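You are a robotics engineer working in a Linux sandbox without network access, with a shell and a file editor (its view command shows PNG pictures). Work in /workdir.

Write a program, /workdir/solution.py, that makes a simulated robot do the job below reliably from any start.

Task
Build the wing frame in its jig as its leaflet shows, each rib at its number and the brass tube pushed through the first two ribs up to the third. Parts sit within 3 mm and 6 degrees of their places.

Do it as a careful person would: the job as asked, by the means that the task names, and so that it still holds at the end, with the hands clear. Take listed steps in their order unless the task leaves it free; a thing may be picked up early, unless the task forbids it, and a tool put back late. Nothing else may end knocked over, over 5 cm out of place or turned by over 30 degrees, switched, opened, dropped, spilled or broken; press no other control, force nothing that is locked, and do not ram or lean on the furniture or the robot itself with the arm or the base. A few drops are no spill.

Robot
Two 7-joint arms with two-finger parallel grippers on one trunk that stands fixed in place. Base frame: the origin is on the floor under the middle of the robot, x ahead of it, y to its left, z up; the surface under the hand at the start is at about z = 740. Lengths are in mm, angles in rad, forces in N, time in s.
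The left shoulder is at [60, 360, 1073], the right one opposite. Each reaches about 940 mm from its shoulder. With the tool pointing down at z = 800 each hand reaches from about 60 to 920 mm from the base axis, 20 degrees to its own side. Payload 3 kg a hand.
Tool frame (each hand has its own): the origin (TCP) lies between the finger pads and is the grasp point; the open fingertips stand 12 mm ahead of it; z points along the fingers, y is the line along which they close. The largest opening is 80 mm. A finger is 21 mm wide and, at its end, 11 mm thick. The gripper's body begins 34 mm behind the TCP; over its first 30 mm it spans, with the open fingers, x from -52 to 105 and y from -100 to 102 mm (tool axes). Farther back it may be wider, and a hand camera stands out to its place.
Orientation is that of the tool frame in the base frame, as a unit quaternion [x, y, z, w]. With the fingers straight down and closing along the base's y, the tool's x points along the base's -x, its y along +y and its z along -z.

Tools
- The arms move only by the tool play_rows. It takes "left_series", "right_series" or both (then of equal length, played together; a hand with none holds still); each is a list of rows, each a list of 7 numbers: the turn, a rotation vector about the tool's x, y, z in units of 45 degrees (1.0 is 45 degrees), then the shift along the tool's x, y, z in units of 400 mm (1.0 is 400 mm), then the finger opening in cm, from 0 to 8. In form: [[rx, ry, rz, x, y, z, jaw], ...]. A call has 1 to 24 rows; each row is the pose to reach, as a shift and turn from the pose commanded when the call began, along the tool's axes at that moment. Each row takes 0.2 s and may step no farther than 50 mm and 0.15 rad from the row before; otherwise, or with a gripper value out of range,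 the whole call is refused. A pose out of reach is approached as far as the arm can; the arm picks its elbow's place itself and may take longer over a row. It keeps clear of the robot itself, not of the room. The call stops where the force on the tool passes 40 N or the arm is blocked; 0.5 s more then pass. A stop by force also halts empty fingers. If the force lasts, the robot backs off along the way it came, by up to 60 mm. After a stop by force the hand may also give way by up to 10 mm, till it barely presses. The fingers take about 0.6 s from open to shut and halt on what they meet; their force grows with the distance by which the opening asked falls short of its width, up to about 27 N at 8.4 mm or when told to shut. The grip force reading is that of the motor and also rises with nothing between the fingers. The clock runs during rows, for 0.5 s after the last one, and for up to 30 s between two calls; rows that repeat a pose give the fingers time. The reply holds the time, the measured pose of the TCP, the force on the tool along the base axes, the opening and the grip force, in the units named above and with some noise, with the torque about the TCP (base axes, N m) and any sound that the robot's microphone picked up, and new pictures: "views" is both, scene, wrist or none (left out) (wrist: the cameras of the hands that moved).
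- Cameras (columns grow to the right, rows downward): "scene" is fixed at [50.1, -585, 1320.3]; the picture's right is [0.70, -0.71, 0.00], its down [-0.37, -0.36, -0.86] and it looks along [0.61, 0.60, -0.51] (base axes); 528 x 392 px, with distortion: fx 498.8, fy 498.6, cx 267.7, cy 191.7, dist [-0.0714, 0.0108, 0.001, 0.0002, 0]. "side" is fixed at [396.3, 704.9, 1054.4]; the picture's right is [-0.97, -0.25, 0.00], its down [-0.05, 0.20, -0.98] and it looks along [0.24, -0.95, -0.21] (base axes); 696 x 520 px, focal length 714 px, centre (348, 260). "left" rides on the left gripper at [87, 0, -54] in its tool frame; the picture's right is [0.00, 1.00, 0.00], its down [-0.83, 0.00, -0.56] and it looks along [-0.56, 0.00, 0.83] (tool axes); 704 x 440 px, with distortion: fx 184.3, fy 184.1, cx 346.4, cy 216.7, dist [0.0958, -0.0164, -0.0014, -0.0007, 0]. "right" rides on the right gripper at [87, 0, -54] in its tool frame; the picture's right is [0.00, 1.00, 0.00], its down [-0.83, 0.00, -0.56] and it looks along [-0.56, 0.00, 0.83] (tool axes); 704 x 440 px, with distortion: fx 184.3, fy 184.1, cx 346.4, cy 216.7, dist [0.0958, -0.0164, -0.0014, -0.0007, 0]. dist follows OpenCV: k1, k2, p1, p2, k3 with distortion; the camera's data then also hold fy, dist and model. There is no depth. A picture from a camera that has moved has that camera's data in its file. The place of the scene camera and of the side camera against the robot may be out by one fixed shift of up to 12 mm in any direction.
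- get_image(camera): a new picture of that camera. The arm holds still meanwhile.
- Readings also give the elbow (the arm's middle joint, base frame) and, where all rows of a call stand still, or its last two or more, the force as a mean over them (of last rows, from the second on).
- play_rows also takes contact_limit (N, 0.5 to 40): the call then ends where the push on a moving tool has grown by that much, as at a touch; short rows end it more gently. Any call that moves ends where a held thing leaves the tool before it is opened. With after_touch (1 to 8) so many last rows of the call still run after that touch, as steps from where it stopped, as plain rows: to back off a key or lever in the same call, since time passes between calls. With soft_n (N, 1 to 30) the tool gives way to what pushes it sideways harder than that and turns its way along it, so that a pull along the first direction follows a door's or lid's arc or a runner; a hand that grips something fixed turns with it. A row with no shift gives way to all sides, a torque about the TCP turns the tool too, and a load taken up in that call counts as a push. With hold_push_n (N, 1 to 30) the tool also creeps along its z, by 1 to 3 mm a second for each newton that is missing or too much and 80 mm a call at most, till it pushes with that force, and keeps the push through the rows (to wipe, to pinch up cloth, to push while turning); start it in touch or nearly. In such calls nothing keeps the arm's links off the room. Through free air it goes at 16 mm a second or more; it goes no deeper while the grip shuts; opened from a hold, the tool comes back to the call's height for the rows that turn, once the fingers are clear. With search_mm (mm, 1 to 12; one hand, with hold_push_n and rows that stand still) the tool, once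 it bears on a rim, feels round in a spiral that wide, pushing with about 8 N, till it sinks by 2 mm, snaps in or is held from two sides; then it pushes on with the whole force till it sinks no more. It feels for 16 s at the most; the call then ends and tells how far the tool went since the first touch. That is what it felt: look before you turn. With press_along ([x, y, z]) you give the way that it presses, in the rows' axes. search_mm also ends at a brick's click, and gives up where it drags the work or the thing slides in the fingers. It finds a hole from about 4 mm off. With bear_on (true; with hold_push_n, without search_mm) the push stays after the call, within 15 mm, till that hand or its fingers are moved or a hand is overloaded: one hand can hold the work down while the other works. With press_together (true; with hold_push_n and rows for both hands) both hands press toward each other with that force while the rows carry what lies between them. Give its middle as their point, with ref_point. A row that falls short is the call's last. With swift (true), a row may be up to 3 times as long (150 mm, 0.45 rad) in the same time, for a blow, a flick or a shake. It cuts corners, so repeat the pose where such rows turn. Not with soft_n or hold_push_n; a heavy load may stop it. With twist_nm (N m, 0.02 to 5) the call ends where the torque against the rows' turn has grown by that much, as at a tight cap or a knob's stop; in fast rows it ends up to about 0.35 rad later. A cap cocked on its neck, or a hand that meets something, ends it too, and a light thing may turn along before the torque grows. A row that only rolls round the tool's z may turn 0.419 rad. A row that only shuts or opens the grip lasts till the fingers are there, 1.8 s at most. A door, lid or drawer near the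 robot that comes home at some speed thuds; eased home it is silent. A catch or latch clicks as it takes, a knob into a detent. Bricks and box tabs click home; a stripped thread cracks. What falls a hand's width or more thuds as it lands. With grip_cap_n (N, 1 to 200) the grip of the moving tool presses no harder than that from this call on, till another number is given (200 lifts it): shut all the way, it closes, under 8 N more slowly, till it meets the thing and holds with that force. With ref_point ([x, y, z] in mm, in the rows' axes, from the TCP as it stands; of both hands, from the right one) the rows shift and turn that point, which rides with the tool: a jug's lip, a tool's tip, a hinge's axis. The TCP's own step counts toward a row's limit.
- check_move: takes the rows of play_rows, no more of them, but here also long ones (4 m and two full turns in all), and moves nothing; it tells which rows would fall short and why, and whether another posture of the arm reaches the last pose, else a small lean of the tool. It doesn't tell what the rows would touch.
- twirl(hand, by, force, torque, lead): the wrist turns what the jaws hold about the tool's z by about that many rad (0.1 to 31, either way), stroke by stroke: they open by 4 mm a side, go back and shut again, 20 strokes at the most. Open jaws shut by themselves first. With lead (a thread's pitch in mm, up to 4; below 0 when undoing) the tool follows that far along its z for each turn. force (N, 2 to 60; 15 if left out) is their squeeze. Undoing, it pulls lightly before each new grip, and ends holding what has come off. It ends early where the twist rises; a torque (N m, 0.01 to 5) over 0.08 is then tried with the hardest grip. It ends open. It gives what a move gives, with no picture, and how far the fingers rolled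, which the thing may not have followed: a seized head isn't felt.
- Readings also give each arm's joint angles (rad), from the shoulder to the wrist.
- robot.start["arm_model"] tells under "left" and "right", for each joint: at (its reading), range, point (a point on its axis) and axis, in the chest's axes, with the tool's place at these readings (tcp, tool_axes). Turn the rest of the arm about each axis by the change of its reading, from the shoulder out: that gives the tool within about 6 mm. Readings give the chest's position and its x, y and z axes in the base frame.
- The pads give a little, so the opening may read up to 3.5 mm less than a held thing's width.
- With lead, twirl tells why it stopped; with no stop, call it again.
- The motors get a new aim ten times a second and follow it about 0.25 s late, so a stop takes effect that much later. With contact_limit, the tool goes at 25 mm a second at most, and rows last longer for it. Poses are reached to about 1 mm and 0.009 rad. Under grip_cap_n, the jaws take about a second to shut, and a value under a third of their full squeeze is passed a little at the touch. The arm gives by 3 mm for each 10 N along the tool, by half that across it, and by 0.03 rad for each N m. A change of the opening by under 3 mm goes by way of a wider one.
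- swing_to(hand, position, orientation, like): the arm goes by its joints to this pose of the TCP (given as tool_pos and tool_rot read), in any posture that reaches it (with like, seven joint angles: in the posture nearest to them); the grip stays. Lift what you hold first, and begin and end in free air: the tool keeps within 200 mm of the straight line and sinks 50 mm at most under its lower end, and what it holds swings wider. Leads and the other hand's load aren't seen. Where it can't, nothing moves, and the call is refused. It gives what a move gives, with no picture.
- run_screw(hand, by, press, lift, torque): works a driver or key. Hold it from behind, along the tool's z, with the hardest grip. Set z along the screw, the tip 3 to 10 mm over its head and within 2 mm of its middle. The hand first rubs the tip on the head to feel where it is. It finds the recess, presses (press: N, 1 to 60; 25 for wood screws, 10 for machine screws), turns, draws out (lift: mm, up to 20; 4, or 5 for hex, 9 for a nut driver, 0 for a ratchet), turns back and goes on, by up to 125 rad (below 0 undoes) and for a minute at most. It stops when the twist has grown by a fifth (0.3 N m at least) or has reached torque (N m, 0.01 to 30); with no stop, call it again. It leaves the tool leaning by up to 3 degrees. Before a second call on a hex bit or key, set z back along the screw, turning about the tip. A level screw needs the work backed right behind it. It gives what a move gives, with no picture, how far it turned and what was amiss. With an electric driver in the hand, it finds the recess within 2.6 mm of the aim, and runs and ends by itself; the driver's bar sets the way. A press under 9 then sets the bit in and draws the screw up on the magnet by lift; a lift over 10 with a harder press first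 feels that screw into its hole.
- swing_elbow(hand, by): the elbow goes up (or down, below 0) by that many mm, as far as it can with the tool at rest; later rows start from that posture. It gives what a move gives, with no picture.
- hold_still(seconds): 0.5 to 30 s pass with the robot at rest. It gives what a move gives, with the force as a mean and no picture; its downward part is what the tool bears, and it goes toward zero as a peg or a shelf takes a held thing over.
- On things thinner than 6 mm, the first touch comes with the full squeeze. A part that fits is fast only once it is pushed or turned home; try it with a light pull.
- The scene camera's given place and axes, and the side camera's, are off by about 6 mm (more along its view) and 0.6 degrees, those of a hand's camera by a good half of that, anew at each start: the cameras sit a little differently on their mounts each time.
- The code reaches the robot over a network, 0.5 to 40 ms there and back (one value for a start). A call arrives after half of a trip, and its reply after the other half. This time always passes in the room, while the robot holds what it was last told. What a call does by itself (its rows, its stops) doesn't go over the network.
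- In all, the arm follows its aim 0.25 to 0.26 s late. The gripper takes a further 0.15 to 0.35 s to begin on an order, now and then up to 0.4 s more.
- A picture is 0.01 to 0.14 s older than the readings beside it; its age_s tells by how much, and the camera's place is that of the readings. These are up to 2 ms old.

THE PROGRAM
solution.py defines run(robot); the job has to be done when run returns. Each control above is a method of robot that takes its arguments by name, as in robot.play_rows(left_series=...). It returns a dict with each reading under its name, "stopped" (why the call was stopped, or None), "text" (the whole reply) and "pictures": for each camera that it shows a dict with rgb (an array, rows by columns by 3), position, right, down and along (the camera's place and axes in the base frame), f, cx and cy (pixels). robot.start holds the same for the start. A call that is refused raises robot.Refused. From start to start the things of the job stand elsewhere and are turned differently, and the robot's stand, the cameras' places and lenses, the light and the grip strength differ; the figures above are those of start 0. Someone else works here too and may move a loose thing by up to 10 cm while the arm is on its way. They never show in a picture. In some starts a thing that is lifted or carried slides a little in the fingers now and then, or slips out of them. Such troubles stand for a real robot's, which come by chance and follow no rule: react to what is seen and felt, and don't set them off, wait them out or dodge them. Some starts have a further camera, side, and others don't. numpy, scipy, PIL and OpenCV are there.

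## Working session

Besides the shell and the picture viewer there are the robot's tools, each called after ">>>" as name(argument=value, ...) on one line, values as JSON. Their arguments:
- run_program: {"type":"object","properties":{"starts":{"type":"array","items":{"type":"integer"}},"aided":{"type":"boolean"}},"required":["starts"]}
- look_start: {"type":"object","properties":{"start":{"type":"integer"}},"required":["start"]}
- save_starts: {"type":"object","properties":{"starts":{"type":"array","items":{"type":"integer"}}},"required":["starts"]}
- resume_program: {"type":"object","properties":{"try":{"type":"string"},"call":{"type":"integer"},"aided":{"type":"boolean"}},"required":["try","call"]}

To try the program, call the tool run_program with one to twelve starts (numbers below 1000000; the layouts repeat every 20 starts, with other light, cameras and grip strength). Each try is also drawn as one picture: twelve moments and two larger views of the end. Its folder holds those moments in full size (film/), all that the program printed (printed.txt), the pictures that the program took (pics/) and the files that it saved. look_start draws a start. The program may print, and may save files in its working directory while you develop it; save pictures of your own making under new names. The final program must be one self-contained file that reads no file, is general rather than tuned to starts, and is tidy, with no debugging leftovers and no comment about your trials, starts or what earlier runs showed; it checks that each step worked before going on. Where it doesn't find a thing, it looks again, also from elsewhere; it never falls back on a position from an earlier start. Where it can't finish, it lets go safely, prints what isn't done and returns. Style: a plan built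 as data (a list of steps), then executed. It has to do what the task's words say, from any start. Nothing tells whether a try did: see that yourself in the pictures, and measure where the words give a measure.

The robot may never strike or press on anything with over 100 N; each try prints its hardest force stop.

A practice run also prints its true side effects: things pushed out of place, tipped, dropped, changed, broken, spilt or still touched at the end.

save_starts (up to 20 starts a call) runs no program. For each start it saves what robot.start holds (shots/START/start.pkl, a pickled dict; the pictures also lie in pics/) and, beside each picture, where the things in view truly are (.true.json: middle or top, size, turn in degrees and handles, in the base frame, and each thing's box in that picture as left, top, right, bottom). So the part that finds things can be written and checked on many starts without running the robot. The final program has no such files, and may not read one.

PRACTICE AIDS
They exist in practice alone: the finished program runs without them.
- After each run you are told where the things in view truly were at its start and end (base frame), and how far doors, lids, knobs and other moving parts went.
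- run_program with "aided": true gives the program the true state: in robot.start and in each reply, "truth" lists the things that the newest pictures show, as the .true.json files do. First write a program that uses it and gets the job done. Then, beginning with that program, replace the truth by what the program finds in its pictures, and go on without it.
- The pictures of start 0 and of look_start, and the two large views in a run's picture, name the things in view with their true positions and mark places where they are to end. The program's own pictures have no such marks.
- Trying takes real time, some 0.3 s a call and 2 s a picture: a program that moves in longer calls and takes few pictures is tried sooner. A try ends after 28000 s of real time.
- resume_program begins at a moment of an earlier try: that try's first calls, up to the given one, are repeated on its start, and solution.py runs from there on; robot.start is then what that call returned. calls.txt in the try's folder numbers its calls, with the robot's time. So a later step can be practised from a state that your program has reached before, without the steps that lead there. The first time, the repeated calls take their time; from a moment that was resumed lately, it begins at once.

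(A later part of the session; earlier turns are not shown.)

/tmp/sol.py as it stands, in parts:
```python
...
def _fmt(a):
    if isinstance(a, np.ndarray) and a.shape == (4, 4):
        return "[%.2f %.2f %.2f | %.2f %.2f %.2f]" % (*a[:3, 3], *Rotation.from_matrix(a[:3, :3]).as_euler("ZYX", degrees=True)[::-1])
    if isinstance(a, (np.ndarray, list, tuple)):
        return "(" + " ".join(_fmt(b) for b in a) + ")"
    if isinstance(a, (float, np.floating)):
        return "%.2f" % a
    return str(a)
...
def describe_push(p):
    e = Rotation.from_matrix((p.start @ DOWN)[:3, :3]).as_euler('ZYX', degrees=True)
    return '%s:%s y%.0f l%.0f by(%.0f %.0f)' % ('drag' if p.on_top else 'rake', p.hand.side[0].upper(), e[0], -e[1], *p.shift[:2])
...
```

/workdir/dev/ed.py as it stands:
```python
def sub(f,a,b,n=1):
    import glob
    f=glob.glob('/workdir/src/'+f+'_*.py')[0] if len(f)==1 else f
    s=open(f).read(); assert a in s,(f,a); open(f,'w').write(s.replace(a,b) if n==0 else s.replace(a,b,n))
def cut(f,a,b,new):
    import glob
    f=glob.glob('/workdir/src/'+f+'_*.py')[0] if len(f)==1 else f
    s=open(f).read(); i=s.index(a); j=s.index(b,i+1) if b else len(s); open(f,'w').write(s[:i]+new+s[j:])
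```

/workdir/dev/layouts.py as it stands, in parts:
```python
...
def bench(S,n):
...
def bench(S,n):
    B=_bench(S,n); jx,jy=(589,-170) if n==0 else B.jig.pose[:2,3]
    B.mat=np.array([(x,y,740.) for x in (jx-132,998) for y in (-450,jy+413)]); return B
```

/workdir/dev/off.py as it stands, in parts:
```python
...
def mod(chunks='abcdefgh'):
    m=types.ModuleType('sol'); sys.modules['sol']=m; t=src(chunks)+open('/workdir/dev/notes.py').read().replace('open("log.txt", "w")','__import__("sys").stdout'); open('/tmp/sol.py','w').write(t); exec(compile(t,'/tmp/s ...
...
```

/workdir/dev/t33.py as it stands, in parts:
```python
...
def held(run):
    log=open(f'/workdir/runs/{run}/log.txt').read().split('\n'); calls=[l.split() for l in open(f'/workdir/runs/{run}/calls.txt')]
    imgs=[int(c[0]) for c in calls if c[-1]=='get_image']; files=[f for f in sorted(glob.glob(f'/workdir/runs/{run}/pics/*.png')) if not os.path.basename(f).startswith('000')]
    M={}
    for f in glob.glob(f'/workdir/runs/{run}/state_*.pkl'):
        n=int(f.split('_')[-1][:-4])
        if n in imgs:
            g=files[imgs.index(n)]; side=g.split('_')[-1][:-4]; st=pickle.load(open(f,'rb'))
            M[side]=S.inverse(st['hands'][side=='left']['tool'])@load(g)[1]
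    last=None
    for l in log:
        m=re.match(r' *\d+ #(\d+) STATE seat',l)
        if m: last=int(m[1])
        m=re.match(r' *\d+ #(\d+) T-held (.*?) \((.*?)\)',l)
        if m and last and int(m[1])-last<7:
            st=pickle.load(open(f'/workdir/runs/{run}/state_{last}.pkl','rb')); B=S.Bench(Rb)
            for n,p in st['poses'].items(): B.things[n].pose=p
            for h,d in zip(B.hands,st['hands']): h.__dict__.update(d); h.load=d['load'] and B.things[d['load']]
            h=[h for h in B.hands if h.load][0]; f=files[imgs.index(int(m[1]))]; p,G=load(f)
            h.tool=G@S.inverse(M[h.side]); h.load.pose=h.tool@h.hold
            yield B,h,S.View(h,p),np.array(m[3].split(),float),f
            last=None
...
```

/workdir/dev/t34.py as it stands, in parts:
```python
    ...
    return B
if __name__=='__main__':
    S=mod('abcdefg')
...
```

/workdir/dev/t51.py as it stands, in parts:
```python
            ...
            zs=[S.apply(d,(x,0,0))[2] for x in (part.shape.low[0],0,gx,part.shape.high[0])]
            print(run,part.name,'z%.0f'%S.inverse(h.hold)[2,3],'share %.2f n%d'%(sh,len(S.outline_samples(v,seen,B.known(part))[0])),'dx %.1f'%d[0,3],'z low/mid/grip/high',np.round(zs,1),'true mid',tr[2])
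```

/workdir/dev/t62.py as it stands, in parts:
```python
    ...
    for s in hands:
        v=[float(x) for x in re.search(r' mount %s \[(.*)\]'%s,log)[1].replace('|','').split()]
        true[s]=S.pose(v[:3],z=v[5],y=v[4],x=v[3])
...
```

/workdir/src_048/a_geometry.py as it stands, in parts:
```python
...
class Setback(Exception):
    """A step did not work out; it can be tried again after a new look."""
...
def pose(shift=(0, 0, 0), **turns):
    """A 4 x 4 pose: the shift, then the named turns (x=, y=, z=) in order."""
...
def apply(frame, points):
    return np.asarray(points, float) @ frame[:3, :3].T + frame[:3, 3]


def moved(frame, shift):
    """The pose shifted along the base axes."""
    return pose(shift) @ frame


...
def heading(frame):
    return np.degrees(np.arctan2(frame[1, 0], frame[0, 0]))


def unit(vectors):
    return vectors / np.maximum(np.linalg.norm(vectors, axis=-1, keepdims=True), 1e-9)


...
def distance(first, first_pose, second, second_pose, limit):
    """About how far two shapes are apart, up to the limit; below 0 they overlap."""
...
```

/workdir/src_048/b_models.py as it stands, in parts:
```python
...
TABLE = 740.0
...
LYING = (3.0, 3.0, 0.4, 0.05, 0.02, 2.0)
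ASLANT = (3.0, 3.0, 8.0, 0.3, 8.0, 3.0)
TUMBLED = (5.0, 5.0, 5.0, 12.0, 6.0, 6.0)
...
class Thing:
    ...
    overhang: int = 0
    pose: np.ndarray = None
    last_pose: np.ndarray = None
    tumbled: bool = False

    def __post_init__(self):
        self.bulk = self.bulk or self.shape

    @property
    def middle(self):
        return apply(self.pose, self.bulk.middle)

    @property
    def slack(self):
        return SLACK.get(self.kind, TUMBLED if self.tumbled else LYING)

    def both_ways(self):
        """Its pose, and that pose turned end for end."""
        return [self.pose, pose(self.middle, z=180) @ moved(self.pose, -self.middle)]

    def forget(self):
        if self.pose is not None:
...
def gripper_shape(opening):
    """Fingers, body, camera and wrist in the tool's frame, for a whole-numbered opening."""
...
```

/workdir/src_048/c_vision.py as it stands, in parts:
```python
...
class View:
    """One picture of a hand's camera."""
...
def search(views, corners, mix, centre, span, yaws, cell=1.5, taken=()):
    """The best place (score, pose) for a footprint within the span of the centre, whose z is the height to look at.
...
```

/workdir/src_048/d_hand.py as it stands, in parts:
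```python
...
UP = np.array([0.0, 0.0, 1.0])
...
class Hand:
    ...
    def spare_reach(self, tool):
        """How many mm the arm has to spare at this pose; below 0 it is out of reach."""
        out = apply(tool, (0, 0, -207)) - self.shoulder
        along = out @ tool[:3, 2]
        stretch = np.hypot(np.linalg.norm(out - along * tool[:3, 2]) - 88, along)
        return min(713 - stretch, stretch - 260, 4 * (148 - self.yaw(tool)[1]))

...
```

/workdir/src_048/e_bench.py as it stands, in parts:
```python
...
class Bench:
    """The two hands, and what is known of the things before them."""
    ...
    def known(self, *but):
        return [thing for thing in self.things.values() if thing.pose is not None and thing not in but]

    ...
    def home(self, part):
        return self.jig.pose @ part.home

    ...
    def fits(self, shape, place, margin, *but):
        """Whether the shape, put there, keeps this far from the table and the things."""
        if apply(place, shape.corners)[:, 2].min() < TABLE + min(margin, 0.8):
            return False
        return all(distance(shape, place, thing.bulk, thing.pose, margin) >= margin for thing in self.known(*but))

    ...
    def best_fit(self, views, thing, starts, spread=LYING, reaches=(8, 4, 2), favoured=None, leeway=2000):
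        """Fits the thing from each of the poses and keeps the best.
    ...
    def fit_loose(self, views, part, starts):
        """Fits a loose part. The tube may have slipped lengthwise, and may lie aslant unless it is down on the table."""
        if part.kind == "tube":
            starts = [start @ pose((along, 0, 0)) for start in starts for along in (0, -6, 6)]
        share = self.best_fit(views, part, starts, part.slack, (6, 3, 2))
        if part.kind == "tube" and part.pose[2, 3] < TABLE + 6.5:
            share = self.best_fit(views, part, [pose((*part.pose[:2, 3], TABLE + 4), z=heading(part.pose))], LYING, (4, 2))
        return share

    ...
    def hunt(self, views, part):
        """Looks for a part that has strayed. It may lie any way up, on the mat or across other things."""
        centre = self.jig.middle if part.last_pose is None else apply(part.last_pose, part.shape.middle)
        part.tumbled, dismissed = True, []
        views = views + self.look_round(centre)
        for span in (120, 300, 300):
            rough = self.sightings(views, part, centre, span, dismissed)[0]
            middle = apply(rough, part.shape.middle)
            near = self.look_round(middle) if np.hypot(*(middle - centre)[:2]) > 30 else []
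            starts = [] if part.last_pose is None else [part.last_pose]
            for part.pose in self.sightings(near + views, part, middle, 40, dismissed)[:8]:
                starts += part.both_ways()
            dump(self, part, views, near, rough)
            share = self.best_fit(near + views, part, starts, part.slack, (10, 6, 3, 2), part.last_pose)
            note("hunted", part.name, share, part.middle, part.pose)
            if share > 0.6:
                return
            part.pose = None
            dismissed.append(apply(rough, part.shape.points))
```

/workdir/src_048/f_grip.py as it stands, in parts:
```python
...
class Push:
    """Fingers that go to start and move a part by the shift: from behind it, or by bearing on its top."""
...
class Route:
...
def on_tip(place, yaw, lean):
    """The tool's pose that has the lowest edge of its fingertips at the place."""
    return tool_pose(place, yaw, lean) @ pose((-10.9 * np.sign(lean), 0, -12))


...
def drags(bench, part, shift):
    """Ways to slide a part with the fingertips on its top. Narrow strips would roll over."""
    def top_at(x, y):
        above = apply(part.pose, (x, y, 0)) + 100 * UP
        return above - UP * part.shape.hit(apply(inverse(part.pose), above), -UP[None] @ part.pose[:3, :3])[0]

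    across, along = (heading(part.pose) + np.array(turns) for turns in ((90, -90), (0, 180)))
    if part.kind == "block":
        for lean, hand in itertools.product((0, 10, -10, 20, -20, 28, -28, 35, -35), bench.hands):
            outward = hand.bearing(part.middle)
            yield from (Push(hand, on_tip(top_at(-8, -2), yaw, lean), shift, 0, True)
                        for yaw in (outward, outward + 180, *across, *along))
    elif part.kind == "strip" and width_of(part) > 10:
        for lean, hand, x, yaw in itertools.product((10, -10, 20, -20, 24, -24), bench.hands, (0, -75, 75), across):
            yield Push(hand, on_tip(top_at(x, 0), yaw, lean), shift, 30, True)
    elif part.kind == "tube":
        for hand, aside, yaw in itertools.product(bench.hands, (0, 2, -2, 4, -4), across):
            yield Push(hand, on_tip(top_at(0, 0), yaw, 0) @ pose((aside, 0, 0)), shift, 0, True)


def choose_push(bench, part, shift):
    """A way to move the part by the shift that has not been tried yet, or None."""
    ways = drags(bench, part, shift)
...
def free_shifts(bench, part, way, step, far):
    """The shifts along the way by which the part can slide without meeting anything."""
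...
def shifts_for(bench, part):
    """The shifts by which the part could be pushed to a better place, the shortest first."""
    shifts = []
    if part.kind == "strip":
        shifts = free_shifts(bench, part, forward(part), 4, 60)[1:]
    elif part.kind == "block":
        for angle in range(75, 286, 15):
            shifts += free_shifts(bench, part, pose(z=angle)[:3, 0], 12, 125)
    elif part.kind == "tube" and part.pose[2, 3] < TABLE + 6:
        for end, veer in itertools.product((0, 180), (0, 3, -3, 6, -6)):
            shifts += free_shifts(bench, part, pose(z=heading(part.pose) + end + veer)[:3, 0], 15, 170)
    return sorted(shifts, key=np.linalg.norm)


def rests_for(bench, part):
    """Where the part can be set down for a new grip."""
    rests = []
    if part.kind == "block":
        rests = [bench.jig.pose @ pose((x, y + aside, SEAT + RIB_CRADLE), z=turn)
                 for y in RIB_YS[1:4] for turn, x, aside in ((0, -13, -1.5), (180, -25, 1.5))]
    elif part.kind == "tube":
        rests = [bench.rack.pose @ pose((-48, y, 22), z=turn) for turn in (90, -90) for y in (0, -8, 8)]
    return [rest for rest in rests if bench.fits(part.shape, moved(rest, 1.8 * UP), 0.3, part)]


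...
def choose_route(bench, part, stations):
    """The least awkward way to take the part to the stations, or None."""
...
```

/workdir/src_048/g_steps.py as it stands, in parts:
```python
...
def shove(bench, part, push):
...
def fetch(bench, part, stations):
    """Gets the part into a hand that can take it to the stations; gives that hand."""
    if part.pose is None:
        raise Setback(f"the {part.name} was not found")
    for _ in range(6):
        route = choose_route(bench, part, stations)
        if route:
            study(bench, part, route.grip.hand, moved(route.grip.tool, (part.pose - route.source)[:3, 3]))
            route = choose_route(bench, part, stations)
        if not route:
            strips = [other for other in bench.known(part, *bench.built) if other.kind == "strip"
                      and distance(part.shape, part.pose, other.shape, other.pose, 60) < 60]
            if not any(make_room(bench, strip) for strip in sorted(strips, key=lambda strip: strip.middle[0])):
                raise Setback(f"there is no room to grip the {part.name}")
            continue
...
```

```bash
cd /workdir; ls runs/049_start211 runs/049_start211/film | head -60 | tr '\n' ' '; sed -n '630,640p;683,687p' runs/049_start211/calls.txt | cut -c1-200; cat dev/base.py; cat src/c_vision.py | sed -n '/^def fit(/,/^def [a-z]/p'
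```

```text
runs/049_start211: calls.txt film film.png hunt_612.pkl hunt_671.pkl hunt_722.pkl log.txt pics printed.txt solution.py state_124.pkl state_158.pkl state_193.pkl state_265.pkl state_300.pkl state_369.pkl state_394.pkl state_425.pkl state_483.pkl state_51.pkl state_513.pkl state_573.pkl state_99.pkl  runs/049_start211/film: 00_0s.png 01_42s.png 02_78s.png 03_155s.png 04_240s.png 05_331s.png 06_459s.png 07_642s.png 08_883s.png 09_1037s.png 10_1222s.png 11_1370s.png 630 1044.4 s play_rows
631 1045.2 s play_rows
632 1045.9 s play_rows
633 1046.6 s play_rows
634 1047.4 s play_rows
635 1048.1 s play_rows
636 1048.9 s play_rows
637 1052.6 s play_rows
638 1054.2 s play_rows
639 1056.2 s play_rows
640 1061.3 s play_rows
683 1184.1 s play_rows
684 1184.9 s play_rows
685 1188.7 s play_rows
686 1190.2 s play_rows
687 1192.2 s play_rows
import numpy as np, pickle, json
from scipy.spatial.transform import Rotation as Rot
np.set_printoptions(precision=2,suppress=True)
DOWN = np.array([[-1.,0,0],[0,1,0],[0,0,-1]])
def Rz(a): return Rot.from_euler('z',a,degrees=True).as_matrix()
def Ry(a): return Rot.from_euler('y',a,degrees=True).as_matrix()
def Rx(a): return Rot.from_euler('x',a,degrees=True).as_matrix()
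def O(yaw,lean=0,roll=0): return Rz(yaw)@Ry(-lean)@Rx(roll)@DOWN
CAMP=np.array([87.,0,-54])
class Arm:
    def __init__(s, robot, name):
        s.r=robot; s.n=name; s.jaw=min(80,robot.start[name+'_finger_gap']); s.upd(robot.start); s.cp,s.cR=s.p,s.R
    def upd(s,rep):
        s.rep=rep
        s.p=np.array(rep[s.n+'_tool_pos'],float); s.R=Rot.from_quat(rep[s.n+'_tool_rot']).as_matrix()
        s.F=np.array(rep[s.n+'_ft_force']); s.gap=rep[s.n+'_finger_gap']
    def rows(s,wps,step=45.,ang=0.14):
        rows=[]; pa,Ra=s.cp,s.cR
        for p,R,j in wps:
            p=np.array(p,float)
            rv=Rot.from_matrix(Ra.T@R).as_rotvec()
            n=max(1,int(np.ceil(max(np.linalg.norm(p-pa)/step,np.linalg.norm(rv)/ang))))
            for i in range(1,n+1):
                rows.append((pa+(p-pa)*i/n, Ra@Rot.from_rotvec(rv*i/n).as_matrix(), j))
            pa,Ra=p,R
        return rows
    def play(s,rows,**kw):
        while rows:
            ch,rows=rows[:20],rows[20:]
            ser=[list(Rot.from_matrix(s.cR.T@R).as_rotvec()/(np.pi/4))+list(s.cR.T@(p-s.cp)/400)+[j/10] for p,R,j in ch]
            ser=[[float(x) for x in r] for r in ser]
            rep=s.r.play_rows(**{s.n+'_series':ser},**kw); s.upd(rep); s.jaw=ch[-1][2]; s.cp,s.cR=ch[-1][:2]
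            if rep['stopped']:
                print('STOP',rep['stopped']); s.cp,s.cR=s.p,s.R; break
        return s.rep
    def go(s,p,R=None,j=None,step=45.,hold=0,**kw):
        R=s.cR if R is None else R; j=s.jaw if j is None else j
        rows=s.rows([(p,R,j)],step)
        return s.play(rows+rows[-1:]*hold,**kw)
    def err(s): return s.p-s.cp, np.degrees(Rot.from_matrix(s.R@s.cR.T).as_rotvec())
    def cam(s,c,R,**kw):
        return s.go(np.array(c)-R@CAMP,R,**kw)
    def shot(s,name=None):
        rep=s.r.get_image(camera=s.n); pic=rep['pictures'][s.n]
        if name: pickle.dump(dict(pic=pic,p=s.p,R=s.R,cp=s.cp,cR=s.cR,hand=s.n,q=s.rep[s.n+'_joint angles'],truth=rep.get('truth'),keys=list(rep)),open(name+'.pkl','wb'))
        return pic
def fit(views, thing, spread, others=(), reaches=(6, 3, 2), calibrate=False):
    """Moves the thing's pose till its edges lie on the pictures'; gives the share of them that then do.

    spread: how far the pose may be off, in mm along and degrees about the thing's axes. With calibrate,
    the views are of one hand and the error of its camera's mount is found as well.
    """
    start, swell = thing.pose, 0.0
    firmness = 1 / np.r_[spread[:3], np.radians(spread[3:]), 0.15, np.r_[5, 5, 5, 0.01, 0.01, 0.01][:6 * calibrate]]
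    share = 0.0
    for reach in reaches:
        found = [(view, False, *find_edges(view, thing, outline_samples(view, thing, others), reach, False))
                 for view in views]
        if thing.lines is not None:
            found += [(view, True, *find_edges(view, thing, printed_samples(view, thing, others), reach, True))
                      for view in views]
        for _ in range(4):
            slopes, misses, hits = [], [], []
            for view, printed, points, pixels, normals, good in found:
                placed = apply(thing.pose, points)
                now = view.project(placed)
                slope = np.stack([np.sum((view.project(placed + step) - now) * normals, 1) for step in 0.01 * np.eye(3)], 1) / 0.01
                own, lens = slope @ thing.pose[:3, :3], slope @ view.frame[:3, :3]
                columns = [own, np.cross(points, own), np.full((len(points), 1), 1.0 - printed)]
                if calibrate:
                    columns += [-lens, -np.cross(apply(inverse(view.frame), placed), lens)]
                slopes.append(np.hstack(columns))
                misses.append(np.sum((pixels - now) * normals, 1) - swell * (not printed))
                hits.append(good)
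            slopes, misses, hits = map(np.concatenate, (slopes, misses, hits))
            weights = hits / (1 + (misses / (reach / 4)) ** 2)
            off = np.r_[untwist(inverse(start) @ thing.pose), swell, untwist(views[0].hand.mount_error)[:6 * calibrate]]
            step = np.linalg.solve(slopes.T * weights @ slopes + np.diag(firmness ** 2),
                                   slopes.T @ (weights * misses) - firmness ** 2 * off)
            thing.pose = thing.pose @ twist(step[:6])
            swell += step[6]
            if calibrate:
                views[0].hand.mount_error = views[0].hand.mount_error @ twist(step[7:])
        share = np.sum(hits & (np.abs(misses) < 1.0)) / (len(misses) + 5)
    return share
```

View /workdir/runs/049_start211/film.png

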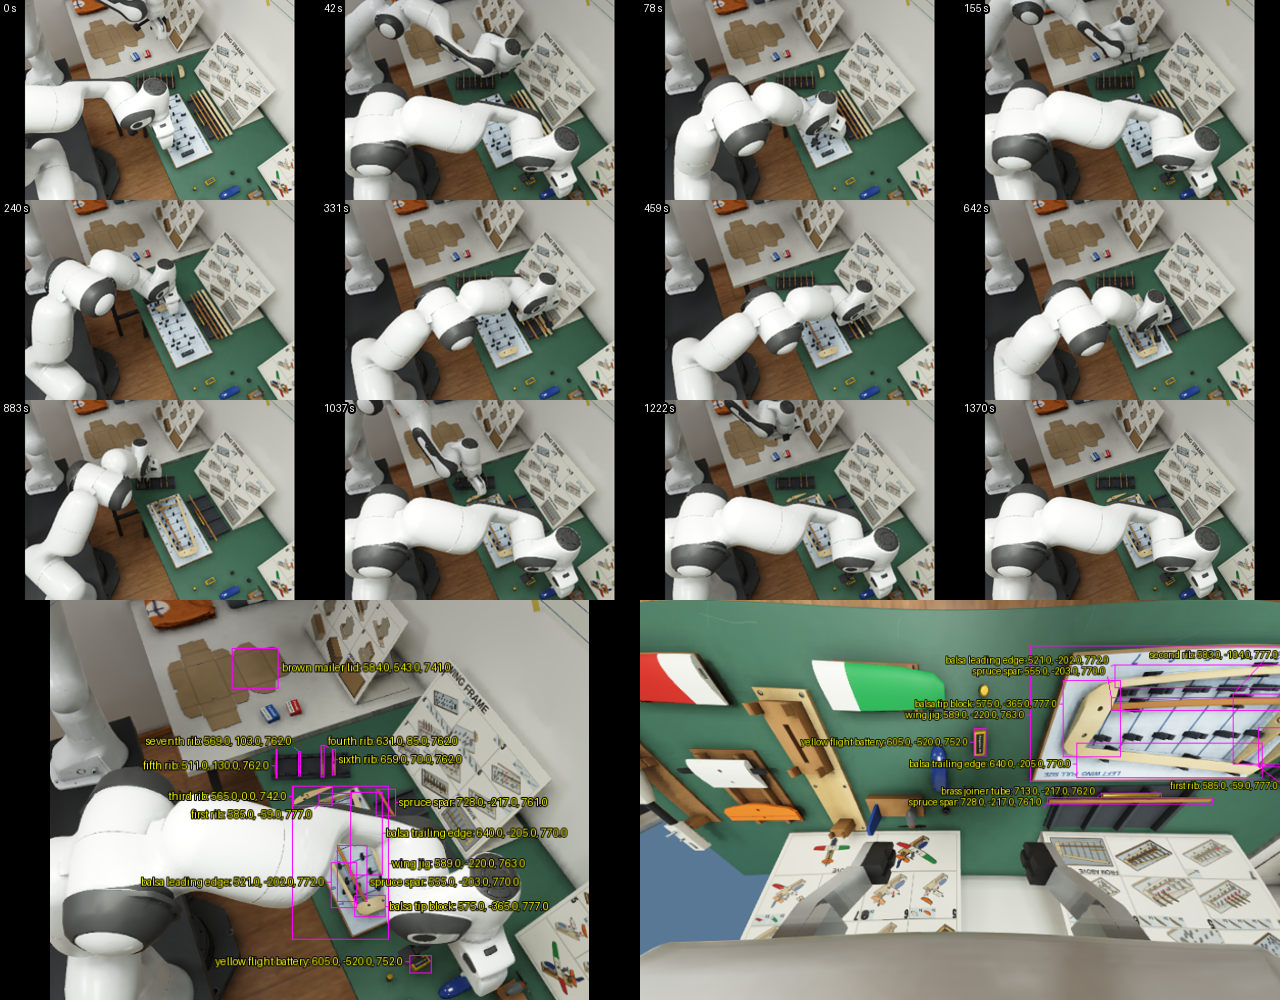

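```bash
cd /workdir; grep -l "hunt_" dev/*.py; cat dev/t64.py | head -50; nproc; sed -n '/^def find_mat/,/^def [a-z]/p;/^def outside/,/^def [a-z]/p' src/c_vision.py
```

```text
dev/notes.py
from off import *
from layouts import Rb
S=mod('abcde'); L=[]; S.note=lambda *a:L.append(a)
for run in sys.argv[1:]:
    V=[v for v in views(S,'/workdir/runs/'+run) if int(v.name.split('_')[0])<25][:6]
    B=S.Bench(Rb); L.clear(); B.find_fixtures(V,0.0)
    print(run,*['%s %.2f (%.0f %.0f %.0f)'%(a[1],a[2],*a[3][:2,3],S.heading(a[3])) for a in L if a[0]=='spot'],S._fmt(B.leaflet.pose))
    print('     old:',*[l.split('spot')[1].split('|')[0] for l in open('/workdir/runs/'+run+'/log.txt') if ' spot ' in l][:3],flush=True)
2
def outside(points, region):
    """How far each point lies outside the outline of the region's points, as seen from above."""
    lines = ConvexHull(region[:, :2]).equations
    return (points[..., :2] @ lines[:, :2].T + lines[:, 2]).max(-1)


def find_mat(views):
def find_mat(views):
    """The corners of the green mat that covers the bench, as far as it is near."""
    grid = level_grid(np.arange(350, 1000, 4), np.arange(-600, 600, 4), TABLE)
    green = cv2.morphologyEx(np.uint8(overhead(views, (0, 0, 0, 1), grid) > 0.5), cv2.MORPH_OPEN, np.ones((4, 4)))
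    patches = cv2.connectedComponents(green)[1]
    points = grid[patches == 1 + np.argmax(np.bincount(patches.ravel())[1:])]
    return points[ConvexHull(points[:, :2]).vertices]


def stencil(corners, cell):
```

```bash
cd /workdir/dev; cat off.py | head -40; cat layouts.py | head -30; ls ../runs/049_*/hunt*
```

```text
import sys,json,glob,os,pickle,types,time
import numpy as np, cv2
from PIL import Image
np.set_printoptions(precision=2,suppress=True,linewidth=170)
def src(chunks='abcde'):
    return ''.join(open(f).read() for f in sorted(glob.glob('/workdir/src/*.py')) if os.path.basename(f)[0] in chunks)
def mod(chunks='abcdefgh'):
    m=types.ModuleType('sol'); sys.modules['sol']=m; t=src(chunks)+open('/workdir/dev/notes.py').read().replace('open("log.txt", "w")','__import__("sys").stdout'); open('/tmp/sol.py','w').write(t); exec(compile(t,'/tmp/sol.py','exec'),m.__dict__); return m
MOUNT=None; PAT=os.environ.get('PAT','*')
def views(S,run,hands=None,gap=80):
    hands=hands or {s:types.SimpleNamespace(side=s,gap=gap,tool=None,mount_error=np.eye(4)) for s in ('left','right')}
    M=S.twist(np.array([87,0,-53.4,-0.467,-0.468,1.519])); out=[]
    for f in sorted(glob.glob(run+'/pics/'+PAT+'.png')):
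        n=os.path.basename(f)[:-4]; side=n.split('_')[1]
        if side not in hands or n.startswith('000'): continue
        p=json.load(open(f[:-4]+'.json')); p['rgb']=np.array(Image.open(f).convert('RGB'))
        G=S.pose(p['position']); G[:3,:3]=np.transpose([p['right'],p['down'],p['along']])
        hands[side].tool=G@S.inverse(M)
        v=S.View(hands[side],p); v.name=n; out.append(v)
    return out
def grid(ims,cols,f='/workdir/pics/sheet.png'):
    ims=[np.clip(i,0,255).astype(np.uint8) for i in ims]; h=max(i.shape[0] for i in ims); w=max(i.shape[1] for i in ims)
    ims=[np.pad(i,((0,h+2-i.shape[0]),(0,w+2-i.shape[1]),(0,0))) for i in ims]
    while len(ims)%cols: ims.append(0*ims[0])
    Image.fromarray(np.vstack([np.hstack(ims[i:i+cols]) for i in range(0,len(ims),cols)])).save(f)
def overlay(S,v,things,others=(),sc=2,mask=False):
    im=cv2.resize((255*(v.rgb/255.)**0.75).astype(np.uint8),None,fx=sc,fy=sc,interpolation=cv2.INTER_CUBIC)
    if mask:
        m=cv2.resize(v.clear,None,fx=sc,fy=sc,interpolation=cv2.INTER_NEAREST); im[m==0]=(im[m==0]*[1,.6,1]).astype(np.uint8)
    for t in things:
        smp=S.outline_samples(v,t,[o for o in others if o is not t]); p,px,n,g=S.find_edges(v,t,smp,2,False)
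        uv=v.project(S.apply(t.pose,p)); g=g&(abs(np.sum((px-uv)*n,1))<1)
        for u,k in zip(uv,g): cv2.circle(im,tuple(np.round((u+.5)*sc-.5).astype(int)),1,(0,255,255) if k else (255,0,0),-1)
    return im
from off import *
import re,ast
def truths():
    D={}
    for l in open('/workdir/all.txt'):
        if l.startswith('====='): cur=int(l.split()[1]);D[cur]={}
        else:
            m=re.match(r'\s+(.*?) (\[.*?\]) (\[.*?\]) (\S+) (\[.*\])',l)
            D[cur].setdefault(m[1],[]).append((np.array(ast.literal_eval(m[2])),float(m[4])))
    return D
D=truths()
class Rb: start={f'{s}_{k}':v for s in('left','right') for k,v in dict(tool_pos=[430,470 if s=='left' else -470,1010],tool_rot=[0,1,0,0],finger_gap=80,ft_force=[0,0,0],**{"joint angles":[0]*7}).items()}
ORD='first second third fourth fifth sixth seventh'.split(); SLOT={5:0,3:1,7:2,1:3,4:4,6:5,2:6}
def bench(S,n):
    pose=S.pose; d=D[n]; B=S.Bench(Rb); K=B.things
    c,y=d['wing jig'][0]; B.jig.pose=pose((c[0],c[1],754.2),z=y+90)
    jx,jy=(589,-170) if n==0 else c[:2]
    B.leaflet.pose=pose((jx+250,jy+90,740))
    c,y=d['balsa trailing edge'][0]; B.rack.pose=pose((c[0],c[1],740),z=y+90)@pose((-48,0,0))
    for nm,x in (('trailing edge',48),('leading edge',21),('lower spar',-2),('upper spar',-25)): K[nm].pose=B.rack.pose@pose((x,0,18),z=90)
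    c,y=d['balsa tip block'][0]; K['tip block'].pose=pose((c[0],c[1],740),z=y+90)
    c,y=d['brass joiner tube'][0]; y=y if y>0 else y+180; K['tube'].pose=pose(c,z=y,y=-12 if n in(8,13) else 0)
    for k in range(7):
        if ORD[k]+' rib' in d:
            c,y=d[ORD[k]+' rib'][0]; t=K[f'rib {k+1}']; mid=(t.shape.low+t.shape.high)[0]/2
            B.holder.pose=pose((c[0],c[1],740),z=y)@pose((-S.SLOTS[SLOT[k+1]],15.5-mid,0)); break
    for k in range(7): K[f'rib {k+1}'].pose=B.holder.pose@pose((S.SLOTS[SLOT[k+1]],-15.5,12),z=90)
    return B
_bench=bench
def bench(S,n):
../runs/049_start200/hunt_1086.pkl
../runs/049_start200/hunt_549.pkl
../runs/049_start200/hunt_792.pkl
../runs/049_start202/hunt_1083.pkl
../runs/049_start202/hunt_603.pkl
../runs/049_start202/hunt_613.pkl
../runs/049_start203/hunt_641.pkl
../runs/049_start203/hunt_716.pkl
../runs/049_start203/hunt_756.pkl
../runs/049_start205/hunt_586.pkl
../runs/049_start205/hunt_619.pkl
../runs/049_start205/hunt_655.pkl
../runs/049_start207/hunt_594.pkl
../runs/049_start207/hunt_647.pkl
../runs/049_start207/hunt_724.pkl
../runs/049_start209/hunt_1062.pkl
../runs/049_start209/hunt_1072.pkl
../runs/049_start209/hunt_1082.pkl
../runs/049_start209/hunt_1113.pkl
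../runs/049_start209/hunt_130.pkl
../runs/049_start209/hunt_695.pkl
../runs/049_start211/hunt_612.pkl
../runs/049_start211/hunt_671.pkl
../runs/049_start211/hunt_722.pkl
../runs/049_start212/hunt_140.pkl
../runs/049_start212/hunt_719.pkl
../runs/049_start212/hunt_819.pkl
../runs/049_start212/hunt_888.pkl
../runs/049_start214/hunt_1187.pkl
../runs/049_start214/hunt_1229.pkl
../runs/049_start214/hunt_1260.pkl
../runs/049_start214/hunt_657.pkl
../runs/049_start218/hunt_1329.pkl
../runs/049_start218/hunt_198.pkl
../runs/049_start218/hunt_883.pkl
```

```bash
cd /workdir/dev; cat > e8.py <<'E'
from ed import *
sub('b','ASLANT = (','ON_SIDE = (3.0, 0.02, 3.0, 0.02, 2.0, 0.02)\nASLANT = (')
sub('b','''    def both_ways(self):''','''    @property
    def is_down(self):
        """Whether it is the tube or a rib, and lies flat on the table."""
        return self.kind in ("tube", "rib") and self.middle[2] < TABLE + self.shape.high[1] + 2.5

    def both_ways(self):''')
sub('e','''        if part.kind == "tube" and part.pose[2, 3] < TABLE + 6.5:
            share = self.best_fit(views, part, [pose((*part.pose[:2, 3], TABLE + 4), z=heading(part.pose))], LYING, (4, 2))
''','''        if part.is_down:
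            roll, spread = (90 * np.sign(part.pose[2, 1]), ON_SIDE) if part.kind == "rib" else (0, LYING)
            flat = pose((*part.pose[:2, 3], TABLE + part.shape.high[1]), z=heading(part.pose), x=roll)
            share = self.best_fit(views, part, [flat], spread, (4, 2))
''')
sub('e','''"""Fits a loose part. The tube may have slipped lengthwise, and may lie aslant unless it is down on the table."""''','''"""Fits a loose part. The tube may have slipped lengthwise; what is down on the table must lie level."""''')
sub('e','''            if share > 0.6:
                return
''','''            if share > 0.6:
                self.fit_loose(near + views, part, [part.pose])
                return
''')
sub('f','''    def top_at(x, y):
        above = apply(part.pose, (x, y, 0)) + 100 * UP
''','''    def top_at(x, y, z=0):
        above = apply(part.pose, (x, y, z)) + 100 * UP
''')
sub('f','''            yield Push(hand, on_tip(top_at(0, 0), yaw, 0) @ pose((aside, 0, 0)), shift, 0, True)
''','''            yield Push(hand, on_tip(top_at(0, 0), yaw, 0) @ pose((aside, 0, 0)), shift, 0, True)
    elif part.kind == "rib":
        for x, hand, yaw in itertools.product((25, 40, 10), bench.hands, (*across, *along)):
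            yield Push(hand, on_tip(top_at(x, 0, 9), yaw, 0), shift, 0, True)
''')
sub('f','''elif part.kind == "tube" and part.pose[2, 3] < TABLE + 6:''','''elif part.kind == "tube" and (part.is_down or part.tumbled):''')
sub('f','''def rests_for(bench, part):''','''def push_into_open(bench, part):
    """For a rib on its side where upright fingers have no room: a push to where they have. Else None."""
    def is_open(shift, margin):
        tool = on_tip(apply(part.pose, (5, 0, 10)) + shift - UP, heading(part.pose), 0)
        return max(hand.spare_reach(tool) for hand in bench.hands) > 2 * margin and bench.fits(gripper_shape(34), tool, margin, part)

    if part.kind != "rib" or not part.is_down or is_open(0, 3):
        return None
    shifts = [shift for angle in range(0, 360, 10) for shift in free_shifts(bench, part, pose(z=angle)[:3, 0], 10, 200)]
    pushes = (choose_push(bench, part, shift) for shift in sorted(shifts, key=np.linalg.norm) if is_open(shift, 9))
    return next(filter(None, pushes), None)


def rests_for(bench, part):''')
sub('g','''        raise Setback(f"the {part.name} was not found")
''','''        raise Setback(f"the {part.name} was not found")
    if push := push_into_open(bench, part):
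        shove(bench, part, push)
''')
E
PYTHONPATH=. python e8.py
cat > t78.py <<'E'
from off import *
from layouts import Rb
S=mod(); S.QUIET|={'fit','spot'}
def load(f):
    d=pickle.load(open(f,'rb')); B=S.Bench(Rb); B.mat=d['mat']; B.calibrated=True
    for n,p in d['poses'].items(): B.things[n].pose=p
    for n in d['tumbled']: B.things[n].tumbled=True
    B.built={B.things[n]:B.things[n].home for n in d['built']}
    for h,x in zip(B.hands,d['hands']): h.__dict__.update(x)
    def V(l):
        out=[]
        for w in l:
            v=S.View.__new__(S.View); w=dict(w); side=w.pop('side'); v.__dict__.update(w); v.rgb=v.rgb.astype(np.float32); v.hand=B.hands[side=='left']; out.append(v)
        return out
    return B,d,V(d['near']),V(d['views'])
if __name__=='__main__':
  for a in sys.argv[1:]:
    run,n=a.split(':'); f=f'/workdir/runs/{run}/hunt_{n}.pkl'
    B,d,near,views=load(f); part=B.things[d['part']]
    import re
    l=[l for l in open(f'/workdir/runs/{run}/log.txt') if f'#{n} hunted' in l][-1]; v=[float(x) for x in re.search(r'\[(.*)\]',l)[1].replace('|','').split()]
    part.pose=S.pose(v[:3],z=v[5],y=v[4],x=v[3])
    t=time.time(); share=B.fit_loose(near+views,part,[part.pose]); print(a,part.name,'share %.2f'%share,part.middle,S._fmt(part.pose),d['truth'],'%.0fs'%(time.time()-t))
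    t=time.time(); push=S.push_into_open(B,part); print('  push',push and S.describe_push(push),'%.0fs'%(time.time()-t))
    if push: part.pose=S.moved(part.pose,push.shift-2*S.unit(push.shift))
    st=[B.home(part)] if part.kind!='tube' else [B.home(part)@S.pose((o,0,0)) for o in (42,96)]
    t=time.time(); r=S.choose_route(B,part,st); print('  route',bool(r),'%.0fs'%(time.time()-t),flush=True)
E
(python t78.py 049_start205:586 049_start207:594 049_start211:612 > /tmp/a.txt 2>&1 &) ; python t78.py 049_start212:719 049_start212:819 049_start214:1187; sleep 5; cat /tmp/a.txt
```

```text
049_start212:719 rib 3 share 0.85 [614.28  -4.73 742.02] [592.66 -22.59 742.02 | -90.00 -0.01 18.35] [614.  -5. 742. -16.  90.] 1s
  push None 0s
  14 #0 route rib 3 55.20 R MAKESHIFT [72.00 -11.00 5.25 | -90.00 0.00 180.00] w10.5 r0 o15 c45 None
  route True 11s
049_start212:819 rib 3 share 0.87 [599.03  -4.18 742.02] [577.78 -22.49 742.01 | -90.00 -0.01 19.54] [599.  -5. 742.  35.  90.] 1s
  push None 0s
  23 #0 route rib 3 66.91 R MAKESHIFT [72.00 -11.70 5.25 | -90.00 0.00 180.00] w10.5 r0 o13 c57 None
  route True 7s
049_start214:1187 tube share 0.99 [718.16 -38.14 757.17] [718.16 -38.14 757.17 | -0.00 0.87 89.04] [719. -38. 758. -91.   7.] 2s
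  push None 0s
  route False 17s
049_start205:586 rib 3 share 0.89 [547.7   82.43 742.02] [521.01 73.80 742.02 | -90.00 -0.01 -3.29] [547.  83. 742.  14.  90.] 1s
  push None 1s
  route False 9s
049_start207:594 rib 3 share 0.87 [561.97  38.48 742.01] [538.33 23.36 742.01 | -90.00 -0.01 11.38] [562.  38. 742. -27.  90.] 1s
  push None 0s
  21 #0 route rib 3 62.74 R MAKESHIFT [72.00 -11.70 5.25 | -90.00 0.00 180.00] w10.5 r0 o14 c53 None
  route True 6s
049_start211:612 rib 3 share 0.82 [564.96   0.62 742.02] [540.07 -12.33 742.02 | -90.00 -0.01 6.28] [565.   0. 742. -26.  90.] 1s
  push None 1s
  33 #0 route rib 3 61.37 R MAKESHIFT [46.24 -13.41 7.35 | -90.00 0.00 -165.00] w14.7 r0 o20 c51 None
  route True 10s
```

```bash
cd /workdir/dev; cat > t79.py <<'E'
from t78 import *
import re
for a in sys.argv[1:]:
    run,n=a.split(':'); B,d,near,views=load(f'/workdir/runs/{run}/hunt_{n}.pkl'); part=B.things[d['part']]
    l=[l for l in open(f'/workdir/runs/{run}/log.txt') if f'#{n} hunted' in l][-1]; v=[float(x) for x in re.search(r'\[(.*)\]',l)[1].replace('|','').split()]
    part.pose=S.pose(v[:3],z=v[5],y=v[4],x=v[3]); B.fit_loose(near+views,part,[part.pose])
    print(a, 'mat',B.mat[:,:2].min(0),B.mat[:,:2].max(0))
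    for ang in range(0,360,20):
        sh=S.free_shifts(B,part,S.pose(z=ang)[:3,0],10,200)
        s=sh[-1] if sh else np.zeros(3)
        tool=S.on_tip(S.apply(part.pose,(5,0,10))+s-S.UP,S.heading(part.pose),0)
        print(' ',ang,len(sh),[round(h.spare_reach(tool)) for h in B.hands],{t.name:round(float(x),1) for t in B.known(part) if (x:=S.distance(S.gripper_shape(34),tool,t.bulk,t.pose,10))<10})
E
python t79.py 049_start212:719 049_start205:586 049_start211:612
```

```text
049_start212:719 mat [ 506.   -459.54] [998. 196.]
  0 0 [152, 139] {'jig': -6.0, 'leading edge': 6.8, 'lower spar': 0.1, 'rib 1': -1.5, 'rib 2': -1.2}
  20 4 [113, 116] {'jig': 2.5, 'rib holder': 7.7, 'rib 1': -0.5, 'rib 2': 0.4, 'rib 7': 6.7}
  40 3 [122, 131] {'jig': -0.8, 'rib holder': 6.0, 'rib 1': -1.0, 'rib 2': 2.3, 'rib 7': 7.6}
  60 2 [134, 140] {'jig': -0.8, 'rib 1': -1.2, 'rib 2': 2.5}
  80 2 [138, 147] {'jig': -0.8, 'rib 1': -1.2, 'rib 2': 2.6}
  100 2 [144, 153] {'jig': -0.8, 'leading edge': 6.8, 'rib 1': -1.2, 'rib 2': 2.9}
  120 3 [149, 165] {'jig': -0.8, 'leading edge': 6.7, 'rib 1': -1.2, 'rib 2': 9.4, 'rib 5': 9.1}
  140 6 [166, 197] {'jig': -0.8, 'rib holder': 8.4, 'leading edge': 7.1, 'rib 1': -1.2}
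  160 5 [180, 186] {'jig': -0.8, 'leading edge': 7.7, 'rib 1': -1.2, 'rib 2': 8.6}
  180 0 [152, 139] {'jig': -6.0, 'leading edge': 6.8, 'lower spar': 0.1, 'rib 1': -1.5, 'rib 2': -1.2}
  200 0 [152, 139] {'jig': -6.0, 'leading edge': 6.8, 'lower spar': 0.1, 'rib 1': -1.5, 'rib 2': -1.2}
  220 0 [152, 139] {'jig': -6.0, 'leading edge': 6.8, 'lower spar': 0.1, 'rib 1': -1.5, 'rib 2': -1.2}
  240 0 [152, 139] {'jig': -6.0, 'leading edge': 6.8, 'lower spar': 0.1, 'rib 1': -1.5, 'rib 2': -1.2}
  260 0 [152, 139] {'jig': -6.0, 'leading edge': 6.8, 'lower spar': 0.1, 'rib 1': -1.5, 'rib 2': -1.2}
  280 0 [152, 139] {'jig': -6.0, 'leading edge': 6.8, 'lower spar': 0.1, 'rib 1': -1.5, 'rib 2': -1.2}
  300 0 [152, 139] {'jig': -6.0, 'leading edge': 6.8, 'lower spar': 0.1, 'rib 1': -1.5, 'rib 2': -1.2}
  320 0 [152, 139] {'jig': -6.0, 'leading edge': 6.8, 'lower spar': 0.1, 'rib 1': -1.5, 'rib 2': -1.2}
  340 0 [152, 139] {'jig': -6.0, 'leading edge': 6.8, 'lower spar': 0.1, 'rib 1': -1.5, 'rib 2': -1.2}
049_start205:586 mat [ 458.   -359.81] [998. 292.]
  0 19 [0, 78] {'rib holder': -2.3}
  20 5 [101, 213] {'jig': -0.8, 'rib holder': -4.7, 'rib 1': -1.2, 'rib 2': 0.8, 'rib 7': -4.7}
  40 3 [117, 219] {'jig': -0.8, 'rib holder': -4.7, 'leading edge': 7.2, 'rib 1': -1.2, 'rib 2': 1.7}
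  60 2 [127, 208] {'jig': -0.8, 'rib holder': -4.0, 'leading edge': 7.4, 'rib 1': -1.2, 'rib 2': -0.1, 'rib 5': 2.7}
  80 2 [130, 202] {'jig': -0.8, 'rib holder': -4.7, 'leading edge': 7.5, 'rib 1': -1.2, 'rib 2': 2.1, 'rib 5': -3.6}
  100 2 [135, 196] {'jig': -0.8, 'rib holder': -4.7, 'leading edge': 7.8, 'rib 1': -1.2, 'rib 2': 2.2, 'rib 5': -5.4}
  120 2 [141, 191] {'jig': 2.5, 'rib holder': -4.7, 'leading edge': 7.9, 'rib 1': -0.3, 'rib 2': 0.7, 'rib 5': -5.7}
  140 3 [149, 180] {'jig': 2.5, 'rib holder': -4.5, 'leading edge': 8.1, 'rib 1': 2.7, 'rib 2': 3.5, 'rib 5': 1.1}
  160 3 [158, 180] {'jig': -2.9, 'rib holder': -3.5, 'leading edge': 3.3, 'rib 1': 4.0, 'rib 2': 4.9, 'rib 5': 5.9}
  180 3 [167, 183] {'jig': -5.3, 'rib holder': 4.3, 'leading edge': 4.2, 'rib 1': 4.0, 'rib 2': 4.9, 'rib 5': 7.3}
  200 0 [146, 208] {'jig': -6.4, 'rib holder': -1.6, 'leading edge': -3.7, 'rib 1': -4.9, 'rib 2': -1.2, 'rib 5': -5.7}
  220 0 [146, 208] {'jig': -6.4, 'rib holder': -1.6, 'leading edge': -3.7, 'rib 1': -4.9, 'rib 2': -1.2, 'rib 5': -5.7}
  240 0 [146, 208] {'jig': -6.4, 'rib holder': -1.6, 'leading edge': -3.7, 'rib 1': -4.9, 'rib 2': -1.2, 'rib 5': -5.7}
  260 0 [146, 208] {'jig': -6.4, 'rib holder': -1.6, 'leading edge': -3.7, 'rib 1': -4.9, 'rib 2': -1.2, 'rib 5': -5.7}
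  280 0 [146, 208] {'jig': -6.4, 'rib holder': -1.6, 'leading edge': -3.7, 'rib 1': -4.9, 'rib 2': -1.2, 'rib 5': -5.7}
  300 0 [146, 208] {'jig': -6.4, 'rib holder': -1.6, 'leading edge': -3.7, 'rib 1': -4.9, 'rib 2': -1.2, 'rib 5': -5.7}
  320 0 [146, 208] {'jig': -6.4, 'rib holder': -1.6, 'leading edge': -3.7, 'rib 1': -4.9, 'rib 2': -1.2, 'rib 5': -5.7}
  340 0 [146, 208] {'jig': -6.4, 'rib holder': -1.6, 'leading edge': -3.7, 'rib 1': -4.9, 'rib 2': -1.2, 'rib 5': -5.7}
049_start211:612 mat [ 454. -420.] [998. 196.]
  0 11 [97, 95] {'jig': 0.7, 'rib holder': -4.0, 'trailing edge': 6.3, 'rib 1': 7.1, 'rib 2': 9.0, 'rib 6': -6.6}
  20 4 [149, 162] {'jig': -0.8, 'rib holder': -0.1, 'rib 1': -1.0, 'rib 2': 9.1}
  40 3 [157, 177] {'jig': -0.8, 'rib holder': 3.2, 'rib 1': -1.2, 'rib 7': 6.3}
  60 2 [169, 187] {'jig': -0.8, 'rib holder': 4.8, 'leading edge': 9.3, 'rib 1': -1.2, 'rib 7': 6.1}
  80 2 [172, 193] {'jig': -0.8, 'rib holder': 4.8, 'leading edge': 7.1, 'rib 1': -1.2, 'rib 7': 4.3}
  100 3 [173, 205] {'jig': -0.8, 'rib holder': 2.1, 'leading edge': 6.7, 'rib 1': -1.2, 'rib 7': 4.1}
  120 4 [181, 220] {'jig': -0.8, 'rib holder': 1.9, 'leading edge': 7.4, 'rib 1': -1.2}
  140 6 [198, 210] {'jig': 7.1, 'rib holder': 5.0, 'leading edge': 7.7, 'rib 1': 0.6, 'rib 5': 4.8}
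  160 5 [212, 222] {'jig': 6.9, 'leading edge': 7.3, 'rib 1': 1.3}
  180 5 [225, 223] {'jig': 1.4, 'leading edge': 7.6, 'rib 1': 2.3, 'rib 2': 2.6}
  200 5 [220, 210] {'jig': -5.3, 'leading edge': -2.0, 'rib 1': 1.8, 'rib 2': 1.1}
  220 2 [206, 189] {'jig': -5.3, 'leading edge': 3.1, 'lower spar': 4.6, 'rib 1': -3.9, 'rib 2': -1.2}
  240 1 [196, 183] {'jig': -5.4, 'leading edge': 7.2, 'lower spar': 0.4, 'rib 1': -1.2, 'rib 2': -1.2}
  260 1 [194, 180] {'jig': -6.5, 'leading edge': 8.1, 'lower spar': 0.1, 'rib 1': -1.3, 'rib 2': -1.2}
  280 1 [191, 177] {'jig': -6.5, 'leading edge': 7.0, 'lower spar': 0.1, 'rib 1': -1.3, 'rib 2': -1.2}
  300 1 [188, 176] {'jig': -6.5, 'leading edge': 7.0, 'lower spar': 0.1, 'rib 1': -1.2, 'rib 2': -1.2}
  320 2 [182, 165] {'jig': -6.5, 'lower spar': 0.1, 'rib 1': -3.9, 'rib 2': -1.2}
  340 4 [164, 147] {'jig': -5.3, 'rib 1': -3.0, 'rib 2': -1.0}
```

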